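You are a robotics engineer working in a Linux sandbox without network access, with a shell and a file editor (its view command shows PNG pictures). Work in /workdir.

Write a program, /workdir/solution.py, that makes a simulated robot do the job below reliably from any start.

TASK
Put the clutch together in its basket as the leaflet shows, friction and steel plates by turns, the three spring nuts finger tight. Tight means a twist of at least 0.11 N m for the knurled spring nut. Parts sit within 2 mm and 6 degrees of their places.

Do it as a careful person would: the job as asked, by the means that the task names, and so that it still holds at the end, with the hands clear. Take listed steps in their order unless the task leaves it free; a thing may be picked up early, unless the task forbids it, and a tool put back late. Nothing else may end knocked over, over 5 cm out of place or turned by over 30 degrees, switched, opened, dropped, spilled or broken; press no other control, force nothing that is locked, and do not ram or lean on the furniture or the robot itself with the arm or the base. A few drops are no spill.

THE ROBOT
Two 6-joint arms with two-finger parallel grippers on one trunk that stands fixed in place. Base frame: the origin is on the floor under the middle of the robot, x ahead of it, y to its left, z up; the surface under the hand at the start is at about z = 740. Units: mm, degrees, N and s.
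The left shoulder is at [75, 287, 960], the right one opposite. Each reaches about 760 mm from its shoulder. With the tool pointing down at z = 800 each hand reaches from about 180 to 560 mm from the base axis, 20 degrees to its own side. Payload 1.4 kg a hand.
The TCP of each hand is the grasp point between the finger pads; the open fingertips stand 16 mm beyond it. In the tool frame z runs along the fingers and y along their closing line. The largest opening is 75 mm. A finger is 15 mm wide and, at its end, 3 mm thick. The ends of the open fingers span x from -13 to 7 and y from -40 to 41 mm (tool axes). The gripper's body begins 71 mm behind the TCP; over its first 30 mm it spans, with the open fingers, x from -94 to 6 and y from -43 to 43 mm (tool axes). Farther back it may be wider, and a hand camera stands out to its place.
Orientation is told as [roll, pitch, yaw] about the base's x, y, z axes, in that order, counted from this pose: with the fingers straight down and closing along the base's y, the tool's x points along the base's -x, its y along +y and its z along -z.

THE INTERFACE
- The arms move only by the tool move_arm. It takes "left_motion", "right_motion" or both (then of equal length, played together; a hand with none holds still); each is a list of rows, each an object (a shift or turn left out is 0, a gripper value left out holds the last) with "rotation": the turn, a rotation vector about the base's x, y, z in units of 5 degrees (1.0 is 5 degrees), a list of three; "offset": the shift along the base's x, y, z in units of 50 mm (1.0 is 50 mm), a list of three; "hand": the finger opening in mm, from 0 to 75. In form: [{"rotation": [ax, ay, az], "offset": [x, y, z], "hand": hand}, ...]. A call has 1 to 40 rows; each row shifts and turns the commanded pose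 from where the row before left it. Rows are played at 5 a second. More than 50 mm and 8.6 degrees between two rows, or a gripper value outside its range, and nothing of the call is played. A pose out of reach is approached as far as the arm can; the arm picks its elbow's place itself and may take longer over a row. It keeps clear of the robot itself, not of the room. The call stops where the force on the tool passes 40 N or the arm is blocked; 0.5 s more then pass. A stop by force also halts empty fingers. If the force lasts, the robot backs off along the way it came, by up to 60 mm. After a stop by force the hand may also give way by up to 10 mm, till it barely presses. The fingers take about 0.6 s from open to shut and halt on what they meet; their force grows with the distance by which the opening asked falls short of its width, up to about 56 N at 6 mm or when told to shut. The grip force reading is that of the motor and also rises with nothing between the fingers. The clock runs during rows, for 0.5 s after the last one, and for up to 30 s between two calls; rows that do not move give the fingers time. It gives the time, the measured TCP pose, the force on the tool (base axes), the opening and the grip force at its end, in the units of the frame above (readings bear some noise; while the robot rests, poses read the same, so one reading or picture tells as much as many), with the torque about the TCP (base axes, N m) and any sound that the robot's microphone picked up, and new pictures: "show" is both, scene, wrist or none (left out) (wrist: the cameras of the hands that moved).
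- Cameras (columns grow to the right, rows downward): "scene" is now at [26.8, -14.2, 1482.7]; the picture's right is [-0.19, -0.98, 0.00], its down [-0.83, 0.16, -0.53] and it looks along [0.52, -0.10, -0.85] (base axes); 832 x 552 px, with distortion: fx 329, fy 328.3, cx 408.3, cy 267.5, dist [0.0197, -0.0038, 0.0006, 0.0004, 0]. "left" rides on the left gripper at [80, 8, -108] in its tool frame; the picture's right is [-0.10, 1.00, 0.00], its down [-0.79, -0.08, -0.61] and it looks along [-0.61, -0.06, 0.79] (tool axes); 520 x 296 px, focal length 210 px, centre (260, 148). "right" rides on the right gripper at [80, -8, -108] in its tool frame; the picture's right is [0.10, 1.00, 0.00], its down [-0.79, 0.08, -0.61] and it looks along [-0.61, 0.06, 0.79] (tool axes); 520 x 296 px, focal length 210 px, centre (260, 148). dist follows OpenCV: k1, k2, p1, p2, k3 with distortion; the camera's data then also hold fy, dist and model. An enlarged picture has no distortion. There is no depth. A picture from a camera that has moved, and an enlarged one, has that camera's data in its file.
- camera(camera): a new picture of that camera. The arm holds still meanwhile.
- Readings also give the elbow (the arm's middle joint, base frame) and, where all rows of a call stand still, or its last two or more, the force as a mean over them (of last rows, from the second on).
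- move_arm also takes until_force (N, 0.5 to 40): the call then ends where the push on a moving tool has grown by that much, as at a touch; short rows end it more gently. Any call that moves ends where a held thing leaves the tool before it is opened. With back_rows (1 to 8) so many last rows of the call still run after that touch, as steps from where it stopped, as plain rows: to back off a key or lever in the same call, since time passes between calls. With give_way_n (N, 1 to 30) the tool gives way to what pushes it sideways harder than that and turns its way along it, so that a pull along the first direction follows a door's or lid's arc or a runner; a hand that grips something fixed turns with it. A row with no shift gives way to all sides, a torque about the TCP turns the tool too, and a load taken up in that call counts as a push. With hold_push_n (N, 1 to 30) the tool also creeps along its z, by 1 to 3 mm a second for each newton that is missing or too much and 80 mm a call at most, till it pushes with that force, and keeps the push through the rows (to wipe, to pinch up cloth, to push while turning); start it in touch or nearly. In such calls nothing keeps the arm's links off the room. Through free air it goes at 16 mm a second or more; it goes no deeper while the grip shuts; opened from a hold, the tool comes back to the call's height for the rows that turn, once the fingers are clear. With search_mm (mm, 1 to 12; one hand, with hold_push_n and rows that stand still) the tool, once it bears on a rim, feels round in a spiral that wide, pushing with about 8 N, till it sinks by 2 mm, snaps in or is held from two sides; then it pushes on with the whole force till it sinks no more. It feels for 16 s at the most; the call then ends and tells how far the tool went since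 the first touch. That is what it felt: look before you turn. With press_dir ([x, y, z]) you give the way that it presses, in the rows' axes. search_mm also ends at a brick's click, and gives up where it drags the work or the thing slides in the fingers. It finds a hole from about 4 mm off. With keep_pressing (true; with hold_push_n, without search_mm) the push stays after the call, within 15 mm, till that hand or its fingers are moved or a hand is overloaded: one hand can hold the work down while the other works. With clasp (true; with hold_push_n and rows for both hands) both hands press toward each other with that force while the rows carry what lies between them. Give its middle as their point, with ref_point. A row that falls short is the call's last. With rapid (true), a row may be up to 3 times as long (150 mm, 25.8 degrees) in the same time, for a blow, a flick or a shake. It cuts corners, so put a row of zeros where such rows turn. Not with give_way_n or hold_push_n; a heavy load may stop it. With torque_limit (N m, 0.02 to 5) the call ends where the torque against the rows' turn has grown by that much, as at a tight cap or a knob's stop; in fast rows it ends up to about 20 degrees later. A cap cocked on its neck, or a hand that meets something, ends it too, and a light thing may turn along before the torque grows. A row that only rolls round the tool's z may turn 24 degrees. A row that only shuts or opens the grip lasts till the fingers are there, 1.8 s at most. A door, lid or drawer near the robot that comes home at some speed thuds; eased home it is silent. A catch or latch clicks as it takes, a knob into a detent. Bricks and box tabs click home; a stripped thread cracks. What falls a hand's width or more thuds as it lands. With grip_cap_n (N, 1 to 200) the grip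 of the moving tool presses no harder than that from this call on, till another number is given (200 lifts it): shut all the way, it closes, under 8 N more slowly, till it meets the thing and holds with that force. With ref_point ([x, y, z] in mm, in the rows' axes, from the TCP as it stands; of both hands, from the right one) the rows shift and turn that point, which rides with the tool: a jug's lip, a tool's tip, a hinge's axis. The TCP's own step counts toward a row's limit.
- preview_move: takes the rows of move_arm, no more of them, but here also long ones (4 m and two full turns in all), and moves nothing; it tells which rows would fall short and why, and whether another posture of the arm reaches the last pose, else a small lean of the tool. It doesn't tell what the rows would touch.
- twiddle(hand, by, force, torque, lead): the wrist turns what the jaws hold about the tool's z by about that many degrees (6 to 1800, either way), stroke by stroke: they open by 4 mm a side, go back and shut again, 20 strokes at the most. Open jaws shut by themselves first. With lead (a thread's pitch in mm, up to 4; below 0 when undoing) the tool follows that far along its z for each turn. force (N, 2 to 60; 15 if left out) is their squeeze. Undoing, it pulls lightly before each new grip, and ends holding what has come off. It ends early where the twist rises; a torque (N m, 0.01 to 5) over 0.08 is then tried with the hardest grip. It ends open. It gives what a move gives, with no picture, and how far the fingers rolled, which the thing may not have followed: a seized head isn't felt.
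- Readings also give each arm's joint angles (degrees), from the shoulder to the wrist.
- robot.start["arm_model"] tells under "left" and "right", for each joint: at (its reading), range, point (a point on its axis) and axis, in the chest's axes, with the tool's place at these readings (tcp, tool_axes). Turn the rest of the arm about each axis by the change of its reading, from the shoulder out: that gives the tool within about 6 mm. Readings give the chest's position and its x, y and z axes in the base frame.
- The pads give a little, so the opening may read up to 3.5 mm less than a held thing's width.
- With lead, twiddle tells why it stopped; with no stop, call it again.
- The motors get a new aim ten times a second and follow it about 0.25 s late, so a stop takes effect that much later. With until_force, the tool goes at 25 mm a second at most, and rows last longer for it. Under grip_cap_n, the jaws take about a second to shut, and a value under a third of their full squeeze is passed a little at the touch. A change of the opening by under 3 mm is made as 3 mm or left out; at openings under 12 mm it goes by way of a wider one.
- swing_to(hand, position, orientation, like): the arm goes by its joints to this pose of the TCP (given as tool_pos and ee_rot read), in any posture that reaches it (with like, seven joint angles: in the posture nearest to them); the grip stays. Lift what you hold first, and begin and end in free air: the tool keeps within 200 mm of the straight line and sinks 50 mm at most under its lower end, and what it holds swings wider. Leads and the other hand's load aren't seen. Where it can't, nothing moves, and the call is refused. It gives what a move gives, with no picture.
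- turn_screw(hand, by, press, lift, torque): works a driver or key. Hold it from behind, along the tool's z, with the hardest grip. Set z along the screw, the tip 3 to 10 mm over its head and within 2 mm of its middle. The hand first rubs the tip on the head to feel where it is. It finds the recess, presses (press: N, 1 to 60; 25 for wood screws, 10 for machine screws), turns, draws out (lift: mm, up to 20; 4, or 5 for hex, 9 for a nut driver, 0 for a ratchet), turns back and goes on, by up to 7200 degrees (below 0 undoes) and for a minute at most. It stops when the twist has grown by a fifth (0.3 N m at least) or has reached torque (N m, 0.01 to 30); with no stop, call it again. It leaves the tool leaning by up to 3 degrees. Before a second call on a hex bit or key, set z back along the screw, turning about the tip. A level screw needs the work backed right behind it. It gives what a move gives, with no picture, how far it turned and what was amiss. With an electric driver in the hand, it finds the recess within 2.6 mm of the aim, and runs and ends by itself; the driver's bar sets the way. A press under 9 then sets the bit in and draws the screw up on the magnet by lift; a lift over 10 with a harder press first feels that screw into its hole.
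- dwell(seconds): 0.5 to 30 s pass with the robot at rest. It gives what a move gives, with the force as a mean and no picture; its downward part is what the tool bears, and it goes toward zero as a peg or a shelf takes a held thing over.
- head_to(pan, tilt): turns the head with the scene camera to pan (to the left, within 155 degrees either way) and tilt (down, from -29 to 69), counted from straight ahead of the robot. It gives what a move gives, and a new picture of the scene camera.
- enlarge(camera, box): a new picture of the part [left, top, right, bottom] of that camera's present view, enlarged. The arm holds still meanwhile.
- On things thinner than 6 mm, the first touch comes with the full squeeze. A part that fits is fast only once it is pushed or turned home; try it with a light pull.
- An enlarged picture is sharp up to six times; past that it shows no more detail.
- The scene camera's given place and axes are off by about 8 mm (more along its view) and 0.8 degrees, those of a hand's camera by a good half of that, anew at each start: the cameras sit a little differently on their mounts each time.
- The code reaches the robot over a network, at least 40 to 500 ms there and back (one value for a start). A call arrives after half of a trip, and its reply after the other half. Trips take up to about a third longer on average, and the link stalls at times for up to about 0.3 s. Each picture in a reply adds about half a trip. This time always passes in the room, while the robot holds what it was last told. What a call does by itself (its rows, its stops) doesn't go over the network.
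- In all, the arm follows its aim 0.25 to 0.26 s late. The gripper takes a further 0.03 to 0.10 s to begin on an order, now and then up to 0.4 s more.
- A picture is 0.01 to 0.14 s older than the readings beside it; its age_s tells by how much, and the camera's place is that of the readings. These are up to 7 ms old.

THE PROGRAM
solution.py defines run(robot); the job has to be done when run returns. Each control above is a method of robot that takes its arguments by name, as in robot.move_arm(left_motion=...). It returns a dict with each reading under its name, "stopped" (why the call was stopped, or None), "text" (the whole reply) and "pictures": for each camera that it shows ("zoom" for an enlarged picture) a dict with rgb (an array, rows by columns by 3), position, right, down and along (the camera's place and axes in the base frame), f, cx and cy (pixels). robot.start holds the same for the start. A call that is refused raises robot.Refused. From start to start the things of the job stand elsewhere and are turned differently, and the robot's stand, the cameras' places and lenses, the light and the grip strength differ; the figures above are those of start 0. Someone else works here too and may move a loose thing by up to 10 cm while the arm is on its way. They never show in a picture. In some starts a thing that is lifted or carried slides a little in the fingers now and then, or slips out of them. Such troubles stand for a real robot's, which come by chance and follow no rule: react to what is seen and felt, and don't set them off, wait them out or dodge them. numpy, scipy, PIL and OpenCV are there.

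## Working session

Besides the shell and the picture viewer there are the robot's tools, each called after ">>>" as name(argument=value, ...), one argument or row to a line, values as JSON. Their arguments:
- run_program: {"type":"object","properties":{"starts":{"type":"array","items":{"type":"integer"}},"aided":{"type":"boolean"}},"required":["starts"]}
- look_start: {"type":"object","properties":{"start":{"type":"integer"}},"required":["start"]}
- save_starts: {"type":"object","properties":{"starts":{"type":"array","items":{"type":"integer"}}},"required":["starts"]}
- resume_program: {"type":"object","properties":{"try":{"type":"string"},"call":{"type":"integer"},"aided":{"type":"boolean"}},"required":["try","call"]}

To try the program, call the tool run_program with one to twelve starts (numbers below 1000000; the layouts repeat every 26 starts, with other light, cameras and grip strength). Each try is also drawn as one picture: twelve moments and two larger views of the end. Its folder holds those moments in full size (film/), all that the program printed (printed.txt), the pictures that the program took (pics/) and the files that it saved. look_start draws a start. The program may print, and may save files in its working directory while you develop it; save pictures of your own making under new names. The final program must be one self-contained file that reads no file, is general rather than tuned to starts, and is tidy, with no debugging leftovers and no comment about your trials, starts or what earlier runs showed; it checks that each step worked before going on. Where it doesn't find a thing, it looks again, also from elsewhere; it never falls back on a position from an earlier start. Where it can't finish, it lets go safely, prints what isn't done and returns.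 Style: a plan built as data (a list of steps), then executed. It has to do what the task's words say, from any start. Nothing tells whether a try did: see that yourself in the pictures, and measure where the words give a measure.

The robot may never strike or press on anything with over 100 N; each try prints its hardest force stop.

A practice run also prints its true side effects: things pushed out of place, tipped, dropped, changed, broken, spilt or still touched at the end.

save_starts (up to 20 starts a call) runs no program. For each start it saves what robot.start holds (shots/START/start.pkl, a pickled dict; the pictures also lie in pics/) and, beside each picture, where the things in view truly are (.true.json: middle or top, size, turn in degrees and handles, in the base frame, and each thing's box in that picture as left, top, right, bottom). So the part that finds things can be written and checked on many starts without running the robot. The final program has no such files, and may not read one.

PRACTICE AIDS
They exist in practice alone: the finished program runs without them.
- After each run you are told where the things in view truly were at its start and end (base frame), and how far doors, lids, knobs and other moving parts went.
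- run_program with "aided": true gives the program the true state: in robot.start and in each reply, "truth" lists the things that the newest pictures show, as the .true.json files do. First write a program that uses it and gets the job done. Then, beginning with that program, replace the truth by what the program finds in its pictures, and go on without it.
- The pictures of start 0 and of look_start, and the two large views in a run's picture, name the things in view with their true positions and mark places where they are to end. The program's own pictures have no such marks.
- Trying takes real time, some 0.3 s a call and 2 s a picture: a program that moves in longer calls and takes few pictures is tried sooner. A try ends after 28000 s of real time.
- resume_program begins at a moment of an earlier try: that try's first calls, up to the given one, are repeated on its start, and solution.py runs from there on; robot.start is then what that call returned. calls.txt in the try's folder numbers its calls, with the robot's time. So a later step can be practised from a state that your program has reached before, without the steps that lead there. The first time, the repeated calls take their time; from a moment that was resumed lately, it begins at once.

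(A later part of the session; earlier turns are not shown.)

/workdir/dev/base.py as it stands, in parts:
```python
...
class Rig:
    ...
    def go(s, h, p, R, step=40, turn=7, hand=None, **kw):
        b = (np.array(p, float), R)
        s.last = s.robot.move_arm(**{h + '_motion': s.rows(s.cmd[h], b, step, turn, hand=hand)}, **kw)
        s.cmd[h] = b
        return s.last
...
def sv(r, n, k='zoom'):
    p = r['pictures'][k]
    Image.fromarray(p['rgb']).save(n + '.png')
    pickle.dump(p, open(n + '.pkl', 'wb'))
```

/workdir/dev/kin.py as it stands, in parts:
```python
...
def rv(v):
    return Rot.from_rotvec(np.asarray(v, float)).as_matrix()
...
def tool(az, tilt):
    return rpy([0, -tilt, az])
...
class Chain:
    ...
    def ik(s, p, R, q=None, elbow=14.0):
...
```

View /workdir/pics/a.png

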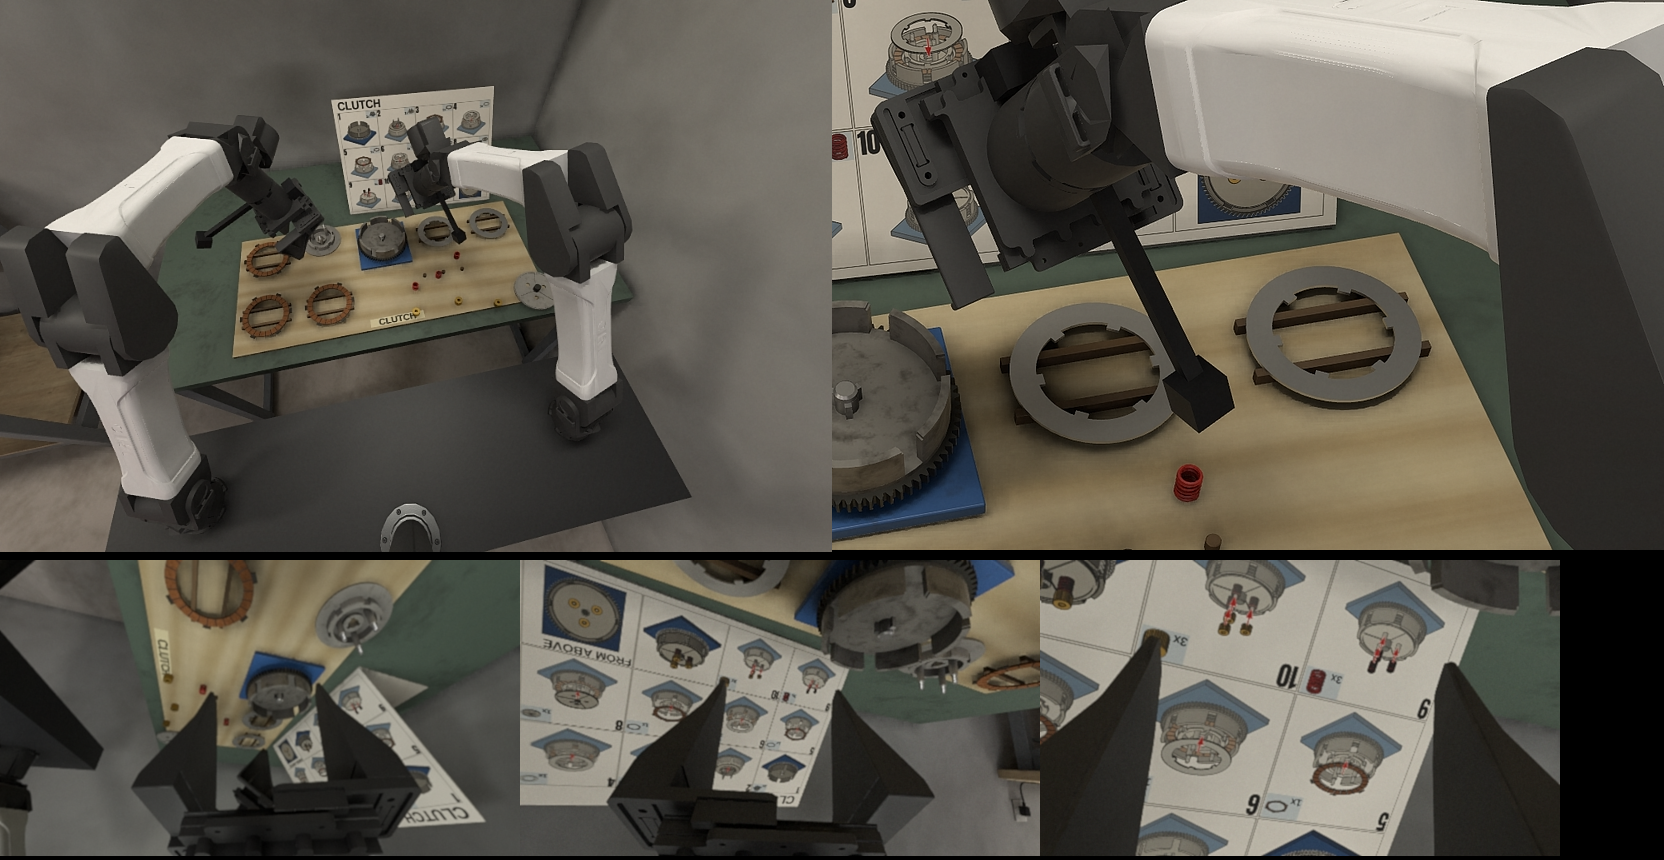

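```bash
cd /workdir; cat >> dev/base.py <<'E'
def proj(c, P):
    d = np.atleast_2d(P) - c['position']
    x, y, z = d @ c['right'], d @ c['down'], d @ c['along']
    return np.c_[c['cx'] + c['f'] * x / z, c['cy'] + c.get('fy', c['f']) * y / z], z
def zoom(robot, cam, c, P, size, name):
    uv, z = proj(c, np.array(P, float)); u, v = uv[0]
    H, W = c['rgb'].shape[:2]
    w = max(W / 12, size / 2 * c['f'] / z[0]); h = w * H / W
    u = np.clip(u, w, W - w); v = np.clip(v, h, H - h)
    r = robot.enlarge(camera=cam, box=[int(u - w), int(v - h), int(u + w), int(v + h)])
    sv(r, name); return r
CAM = {'left': np.array([80, 8, -108.]), 'right': np.array([80, -8, -108.])}
def aim(h, P, az, tilt, dist, up=18):
    R = tool(az, tilt)
    a = np.radians(37.7 - up)
    return np.array(P) - R @ (CAM[h] + dist * np.array([-np.sin(a), 0, np.cos(a)])), R
E
cat > dev/e2.py <<'E'
def run(robot):
    g = Rig(robot)
    g.go('left',[280,400,1000],tool(0,0)); g.go('right',[200,-560,1000],tool(-20,0))
    c=robot.camera(camera='scene'); sv(c,'s','scene'); c=c['pictures']['scene']
    T={'basket':(565,-100,790),'hub':(580,55,775),'fric':(415,55,760),'fric2':(415,205,760),'steel':(580,-255,760),'pp':(382,-440,759),'spring':(450,-190,759),'nut':(411,-255,755)}
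    for k,P in T.items(): zoom(robot,'scene',c,P,100,'s_'+k)
    zoom(robot,'scene',c,(495,-100,749),950,'s_all')
    def views(h,k,L):
        for i,(az,tilt,dist,size) in enumerate(L):
            p,R=aim(h,T[k],az,tilt,dist)
            print(k,i,p,g.chain[h].ik(p,R))
            g.go(h,p,R)
            r=robot.camera(camera=h); sv(r,f'w_{k}{i}',h)
            zoom(robot,h,r['pictures'][h],T[k],size,f'z_{k}{i}')
            if size>100: zoom(robot,h,r['pictures'][h],T[k],70,f'zz_{k}{i}')
    views('left','fric',[(-30,-10,220,200),(-30,25,220,200)])
    views('left','hub',[(-30,10,240,200),(-10,40,230,170),(-40,50,230,170)])
    g.go('left',[280,400,1000],tool(0,0))
    g.go('right',[350,-400,950],tool(0,0))
    views('right','pp',[(-10,-15,210,200),(-10,35,220,170)])
    views('right','nut',[(0,-10,200,60),(0,35,200,60)])
    views('right','spring',[(0,-10,200,60),(0,35,200,60)])
    views('right','steel',[(0,10,220,200),(0,35,220,170)])
    g.go('right',[480,-200,900],tool(0,20))
    views('right','basket',[(20,10,240,220),(10,35,240,200),(40,50,240,200)])
E
cat dev/kin.py dev/base.py dev/e2.py > solution.py
```

```text
(no output)
```

>>> run_program(
  starts=[4],
)

```text
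start 4: the program ran to its end; ended at 50 s after 75 calls; force stops 0; side effects: none; picture: runs/005_start4/film.png
truly, at the start (base frame, mm): clutch hub middle [580.0, 55.0, 775.0], turned -90.0 degrees; friction plate middle [580.0, 205.0, 760.0], turned -90.0 degrees; steel clutch plate middle [580.0, -255.0, 759.0], turned -90.0 degrees; friction plate middle [415.0, 205.0, 760.0], turned -90.0 degrees; steel clutch plate middle [580.0, -405.0, 759.0], turned -90.0 degrees; friction plate middle [415.0, 55.0, 760.0], turned -90.0 degrees; pressure plate middle [382.0, -440.0, 759.0], turned -172.0 degrees; clutch spring middle [450.0, -190.0, 759.0], turned -90.0 degrees; clutch spring middle [488.0, -225.0, 759.0], turned -79.0 degrees; clutch spring middle [453.0, -277.0, 759.0], turned 37.0 degrees; knurled spring nut middle [428.0, -152.0, 755.0], turned -176.0 degrees; knurled spring nut middle [411.0, -255.0, 755.0], turned 87.0 degrees; knurled spring nut middle [343.0, -313.0, 755.0], turned 14.0 degrees; clutch parts board middle [495.0, -100.0, 749.0], turned -90.0 degrees; clutch basket middle [565.0, -100.0, 778.0], turned -90.0 degrees
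truly, at the end (base frame, mm): clutch hub middle [580.0, 55.0, 775.0], turned -90.0 degrees; friction plate middle [580.0, 205.0, 760.0], turned -90.0 degrees; steel clutch plate middle [580.0, -255.0, 759.0], turned -90.0 degrees; friction plate middle [415.0, 205.0, 760.0], turned -90.0 degrees; steel clutch plate middle [580.0, -405.0, 759.0], turned -90.0 degrees; friction plate middle [415.0, 55.0, 760.0], turned -90.0 degrees; pressure plate middle [382.0, -440.0, 759.0], turned -172.0 degrees; clutch spring middle [450.0, -190.0, 759.0], turned -90.0 degrees; clutch spring middle [488.0, -225.0, 759.0], turned -79.0 degrees; clutch spring middle [453.0, -277.0, 759.0], turned 37.0 degrees; knurled spring nut middle [428.0, -152.0, 755.0], turned -176.0 degrees; knurled spring nut middle [411.0, -255.0, 755.0], turned 87.0 degrees; knurled spring nut middle [343.0, -313.0, 755.0], turned 14.0 degrees; clutch parts board middle [495.0, -100.0, 749.0], turned -90.0 degrees; clutch basket middle [565.0, -100.0, 778.0], turned -90.0 degrees; leaflet middle [805.0, -345.0, 873.0], turned -89.0 degrees
fric 0 [430.89  36.59 856.6 ] (array([34.65, 76.17, 14.  , 88.  , 89.17,  4.67]), np.float64(53.598911210367746))
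fric 1 [379.3   66.37 852.3 ] (array([ 36.73,  20.33, 111.52,  23.3 ,  92.84,   6.1 ]), np.float64(0.007613645245674742))
hub 0 [557.49  58.76 891.  ] (array([26.  , 77.45, 14.  , 88.  , 89.31, -3.95]), np.float64(98.52253425937162))
hub 1 [511.77  58.91 859.73] (array([ 31.04,  34.1 ,  94.25,  13.59, 103.34,  16.42]), np.float64(0.00021189025456088524))
hub 2 [512.38 101.3  846.66] (array([ 19.75,  28.49, 113.31,  -9.98,  74.62, -13.34]), np.float64(0.0005778736449470497))
pp 0 [ 415.02 -437.7   843.27] (array([-19.18,  54.94,  59.68,  80.18,  92.36,  -8.86]), np.float64(0.0009996004706698076))
pp 1 [ 332.11 -423.08  843.55] (array([-27.87,  -3.69, 145.92,   4.08,  79.86, -14.79]), np.float64(0.0006554764765719433))
nut 0 [ 437.33 -247.    831.89] (array([ 6.71, 50.08, 69.43, 70.42, 88.83,  6.61]), np.float64(0.0036921027513214452))
nut 1 [ 375.25 -247.    827.99] (array([ 11.68,   3.44, 143.65,  -1.54,  96.66,   9.61]), np.float64(0.0006160574969675025))
spring 0 [ 476.33 -182.    835.89] (array([13.57, 66.8 , 36.72, 86.2 , 87.66, 13.37]), np.float64(0.0016142538586222258))
spring 1 [ 414.25 -182.    831.99] (array([ 21.79,  13.78, 129.63,   3.55, 102.29,  18.14]), np.float64(0.00027115527438960183))
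steel 0 [ 568.54 -247.    858.63] (array([ 5.77, 67.56, 26.57, 75.91, 91.  ,  5.69]), np.float64(0.0035534632968196736))
steel 1 [ 527.93 -247.    844.55] (array([  7.37,  29.39, 103.62,  12.2 ,  94.22,   6.06]), np.float64(7.295289579162648e-05))
basket 0 [542.18 -99.79 906.  ] (array([22.47, 72.56, 14.  , 88.  , 90.42,  2.44]), np.float64(49.386064600553105))
basket 1 [ 496.26 -104.    886.1 ] (array([26.16, 27.54, 95.95, 22.58, 99.18, 13.36]), np.float64(0.0010280904474001392))
basket 2 [ 490.2  -152.33  865.13] (array([ 13.31,  19.68, 121.21,  -7.69,  69.87, -17.9 ]), np.float64(2.602430328772158e-05))
```

```bash
cd /workdir; cat > dev/mont.py <<'E'
import sys
from PIL import Image
def mont(files,cols,out='/workdir/pics/a.png',scale=1,rot=False):
    ims=[Image.open(f).convert('RGB') if isinstance(f,str) else Image.fromarray(f) for f in files]
    if rot: ims=[m.rotate(180) for m in ims]
    ims=[m.resize((int(m.width*scale),int(m.height*scale)),Image.LANCZOS) for m in ims]
    w=max(m.width for m in ims);h=max(m.height for m in ims)
    W=Image.new('RGB',(w*cols,h*((len(ims)+cols-1)//cols)))
    for i,m in enumerate(ims): W.paste(m,((i%cols)*w,(i//cols)*h))
    W.save(out)
if __name__=='__main__':
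    a=sys.argv; mont(a[4:],int(a[1]),scale=float(a[2]),rot=a[3]=='r')
E
cd runs/005_start4; python3 ../../dev/mont.py 2 1 n s_basket.png s_hub.png s_steel.png s_fric.png; cp /workdir/pics/a.png /workdir/pics/b.png;  python3 ../../dev/mont.py 3 1.1 r z_hub0.png z_hub1.png zz_hub1.png z_basket0.png z_basket1.png zz_basket1.png z_pp0.png z_pp1.png z_fric1.png z_nut0.png z_nut1.png z_spring1.png
```

```text
(no output)
```

View /workdir/pics/b.png

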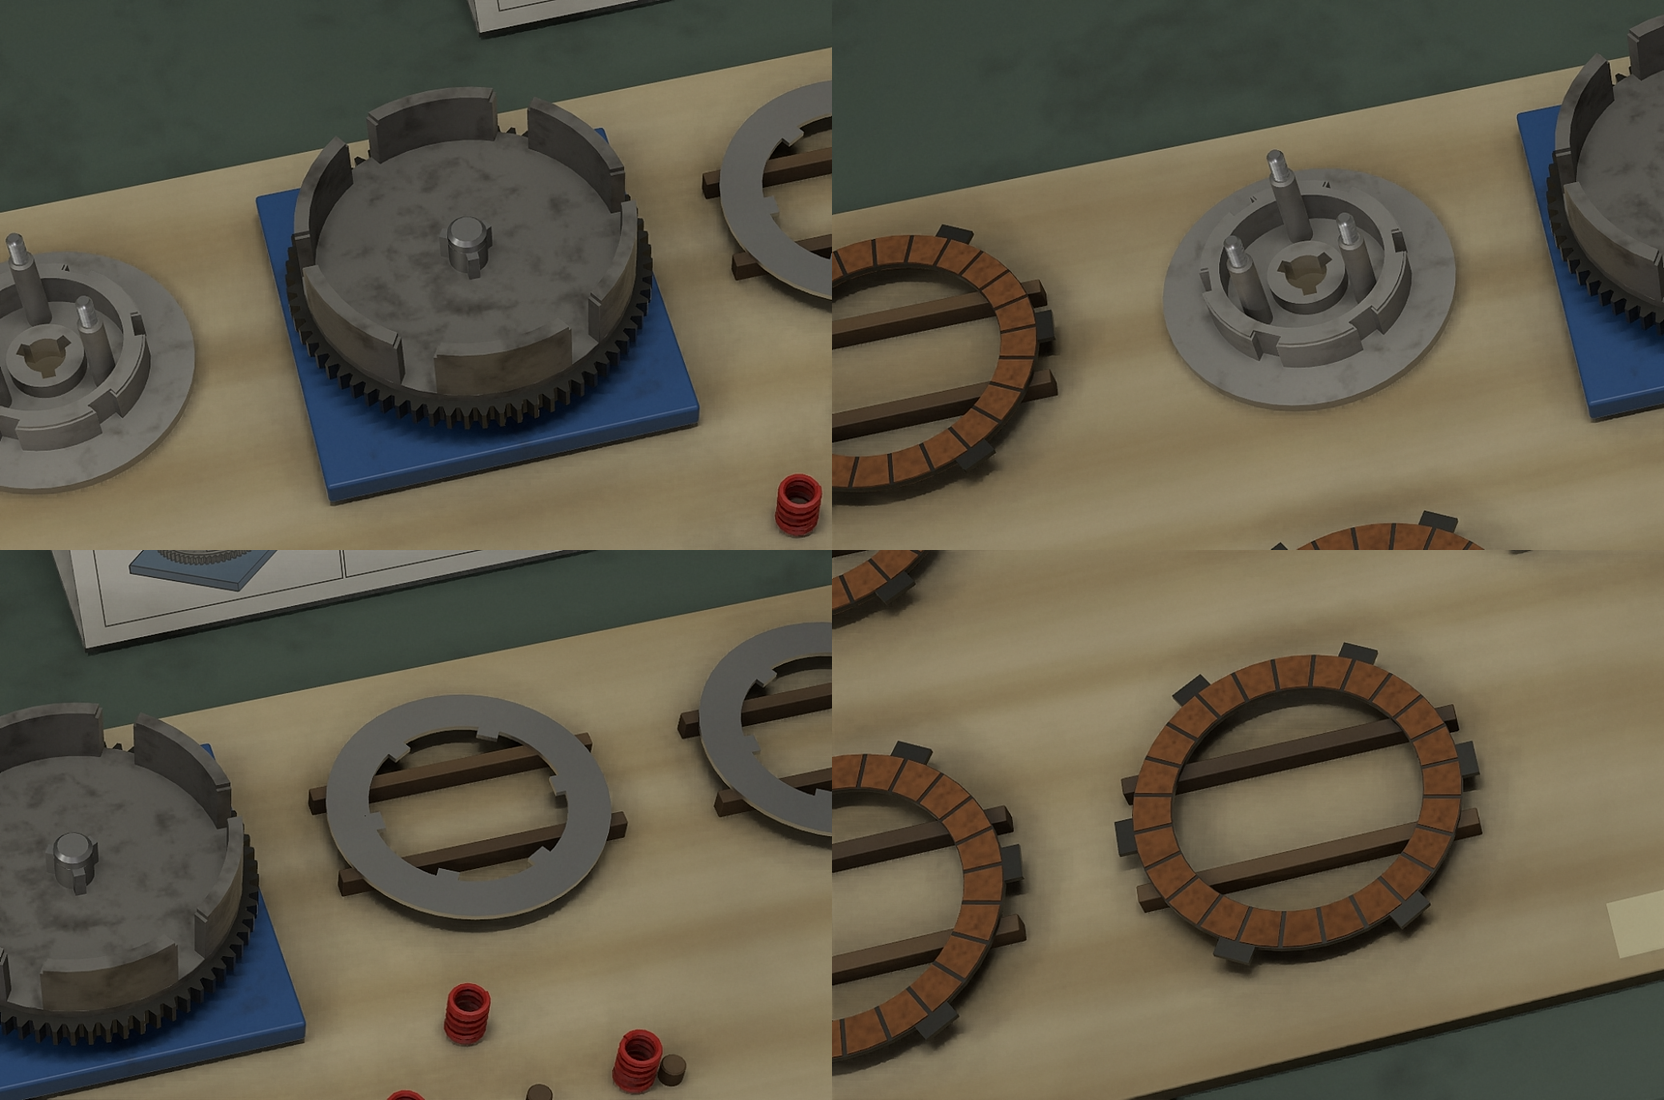

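View /workdir/pics/a.png

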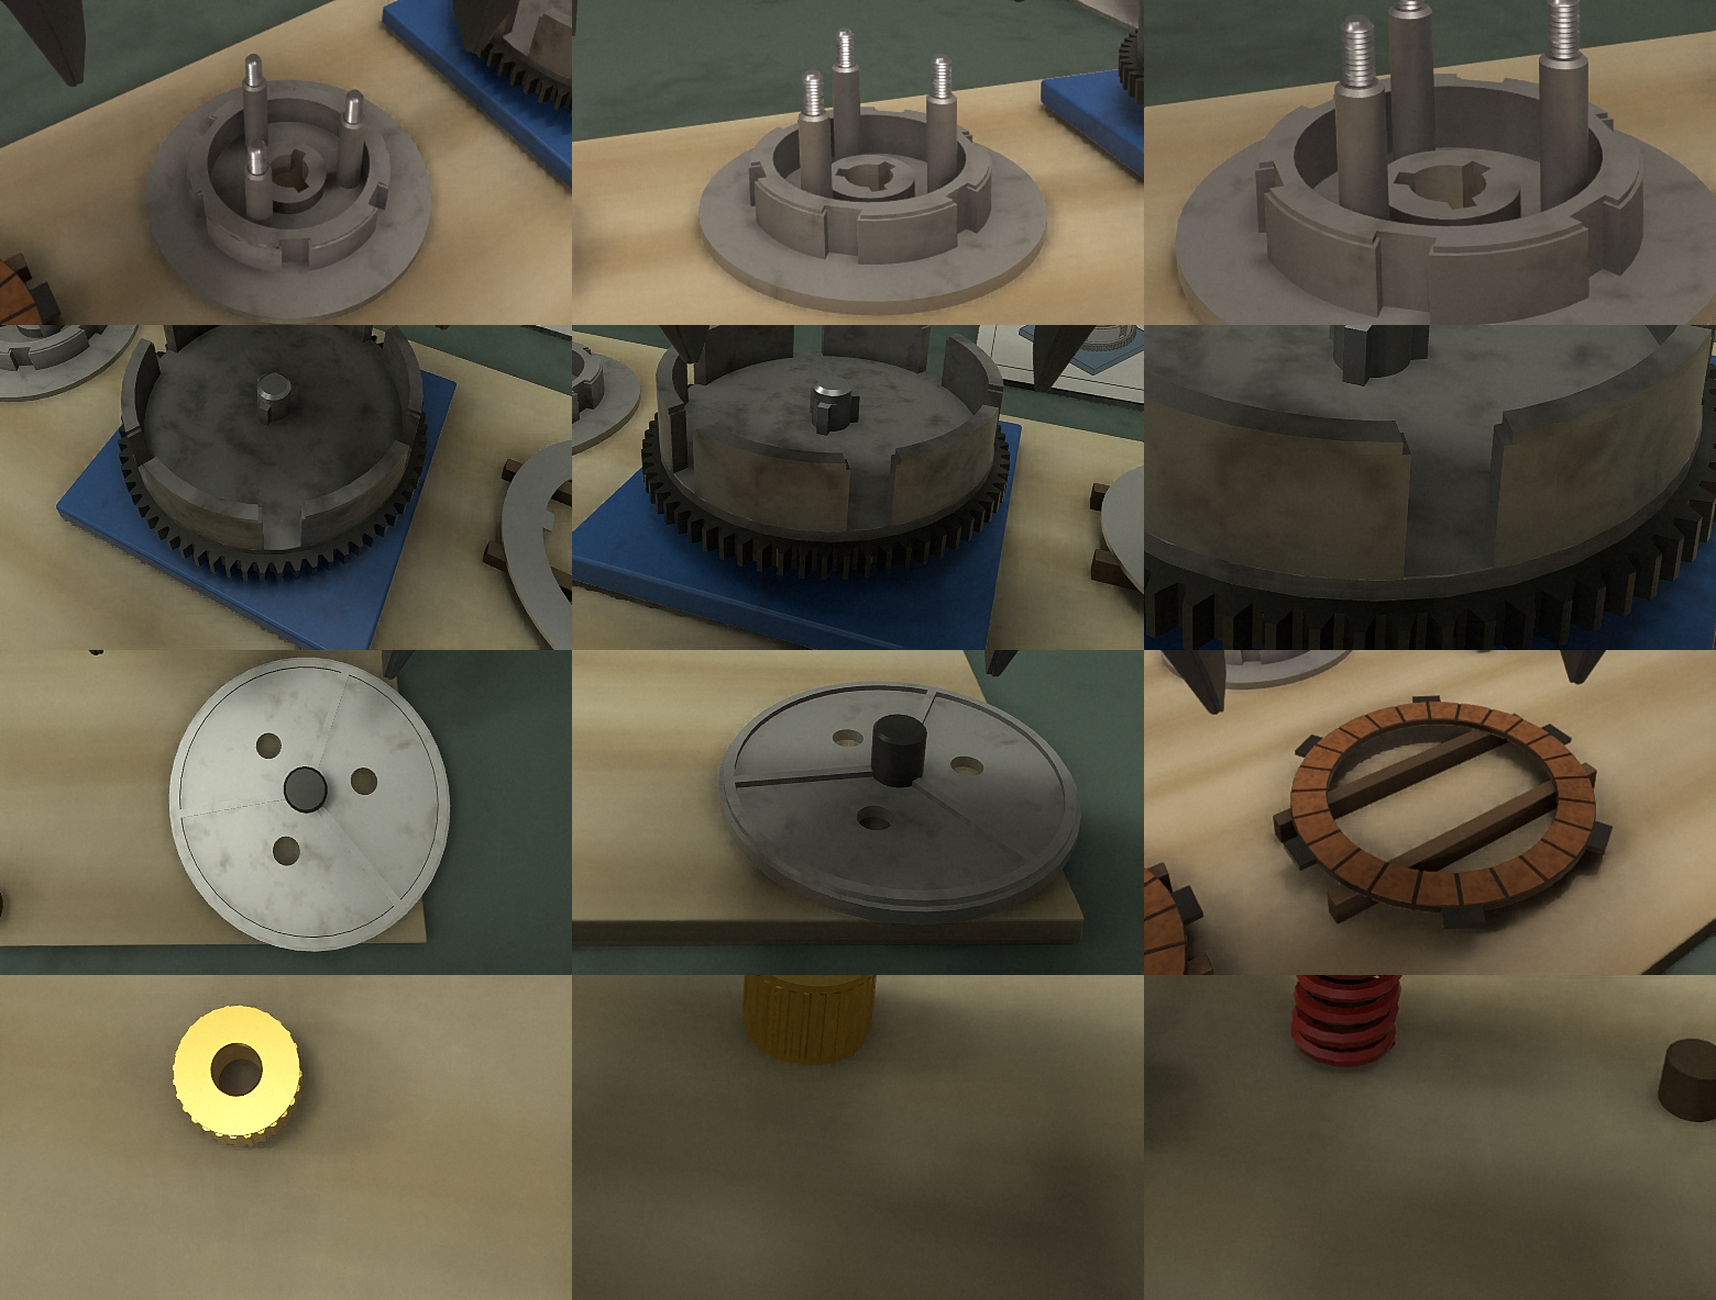

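```bash
cd /workdir; cat > dev/shape.py <<'E'
import cv2
def unit(v):
    return v / np.linalg.norm(v, axis=-1, keepdims=True)
def polar(r, deg, z=0.0):
    return np.array([r * math.cos(math.radians(deg)), r * math.sin(math.radians(deg)), z])
def frame(p=(0, 0, 0), R=np.eye(3)):
    T = np.eye(4); T[:3, :3] = R; T[:3, 3] = p
    return T
def upright(p, yaw=0.0):
    return frame(p, rv([0, 0, math.radians(yaw)]))
inv = np.linalg.inv
def put(T, P):
    return P @ T[:3, :3].T + T[:3, 3]

class Cyl:
    def __init__(self, r, z0, z1, at=(0, 0, 0), cut=False):
        self.r, self.z0, self.z1, self.at, self.cut = r, z0, z1, np.array(at, float), cut
    def covers(self, x, y):
        return (x - self.at[0]) ** 2 + (y - self.at[1]) ** 2 < self.r ** 2
    def outline(self, n=None):
        n = n or int(12 + 4 * self.r)
        a = (np.arange(n) + 0.37) * 2 * math.pi / n
        out = np.c_[np.cos(a), np.sin(a), 0 * a]
        T = np.c_[-np.sin(a), np.cos(a), 0 * a]
        return np.vstack([self.at + self.r * out + [0, 0, z] for z in (self.z0, self.z1)]), np.vstack([T, T])

class Bar:
    def __init__(self, deg, r0, r1, width, z0, z1, cut=False, side=0.0):
        self.u, self.v = polar(1, deg), polar(1, deg + 90)
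        self.r0, self.r1, self.half, self.z0, self.z1, self.cut, self.side = r0, r1, width / 2, z0, z1, cut, side
    def covers(self, x, y):
        u, v = x * self.u[0] + y * self.u[1], x * self.v[0] + y * self.v[1]
        return (u > self.r0) & (u < self.r1) & (np.abs(v - self.side) < self.half)
    def outline(self):
        c = [r * self.u + (w + self.side) * self.v for r, w in ((self.r0, -self.half), (self.r1, -self.half), (self.r1, self.half), (self.r0, self.half))]
        L = [(c[i] + [0, 0, z], c[i - 1] + [0, 0, z]) for i in range(4) for z in (self.z0, self.z1)]
        return L + [(p + [0, 0, self.z0], p + [0, 0, self.z1]) for p in c]
E
cat > dev/meas0.py <<'E'
import sys,pickle
for f in ('kin','base','shape'): exec(open(f'/workdir/dev/{f}.py').read())
from mont import mont
D='/workdir/runs/005_start4/'
def rect(name,c0,z,half=70,res=6,flip=False):
    c=pickle.load(open(D+name+'.pkl','rb'))
    g=(np.arange(2*half*res)-half*res)/res
    Y,X=np.meshgrid(-g,-g)
    uv,_=proj(c,np.c_[X.ravel()+c0[0],Y.ravel()+c0[1],X.ravel()*0+z])
    im=cv2.remap(c['rgb'],uv[:,0].reshape(X.shape).astype('f4')-.5,uv[:,1].reshape(X.shape).astype('f4')-.5,cv2.INTER_CUBIC)
    for k in range(0,2*half+1,10):
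        for j in range(0,2*half+1,10): cv2.circle(im,(k*res,j*res),1,(0,255,255),-1)
    return im
mont([rect('s_basket',(565,-100),808),rect('s_hub',(580,55),768),rect('s_steel',(580,-255),760),rect('s_fric',(415,55),761)],2,scale=0.85)
E
cd dev; python3 meas0.py
```

```text
(no output)
```

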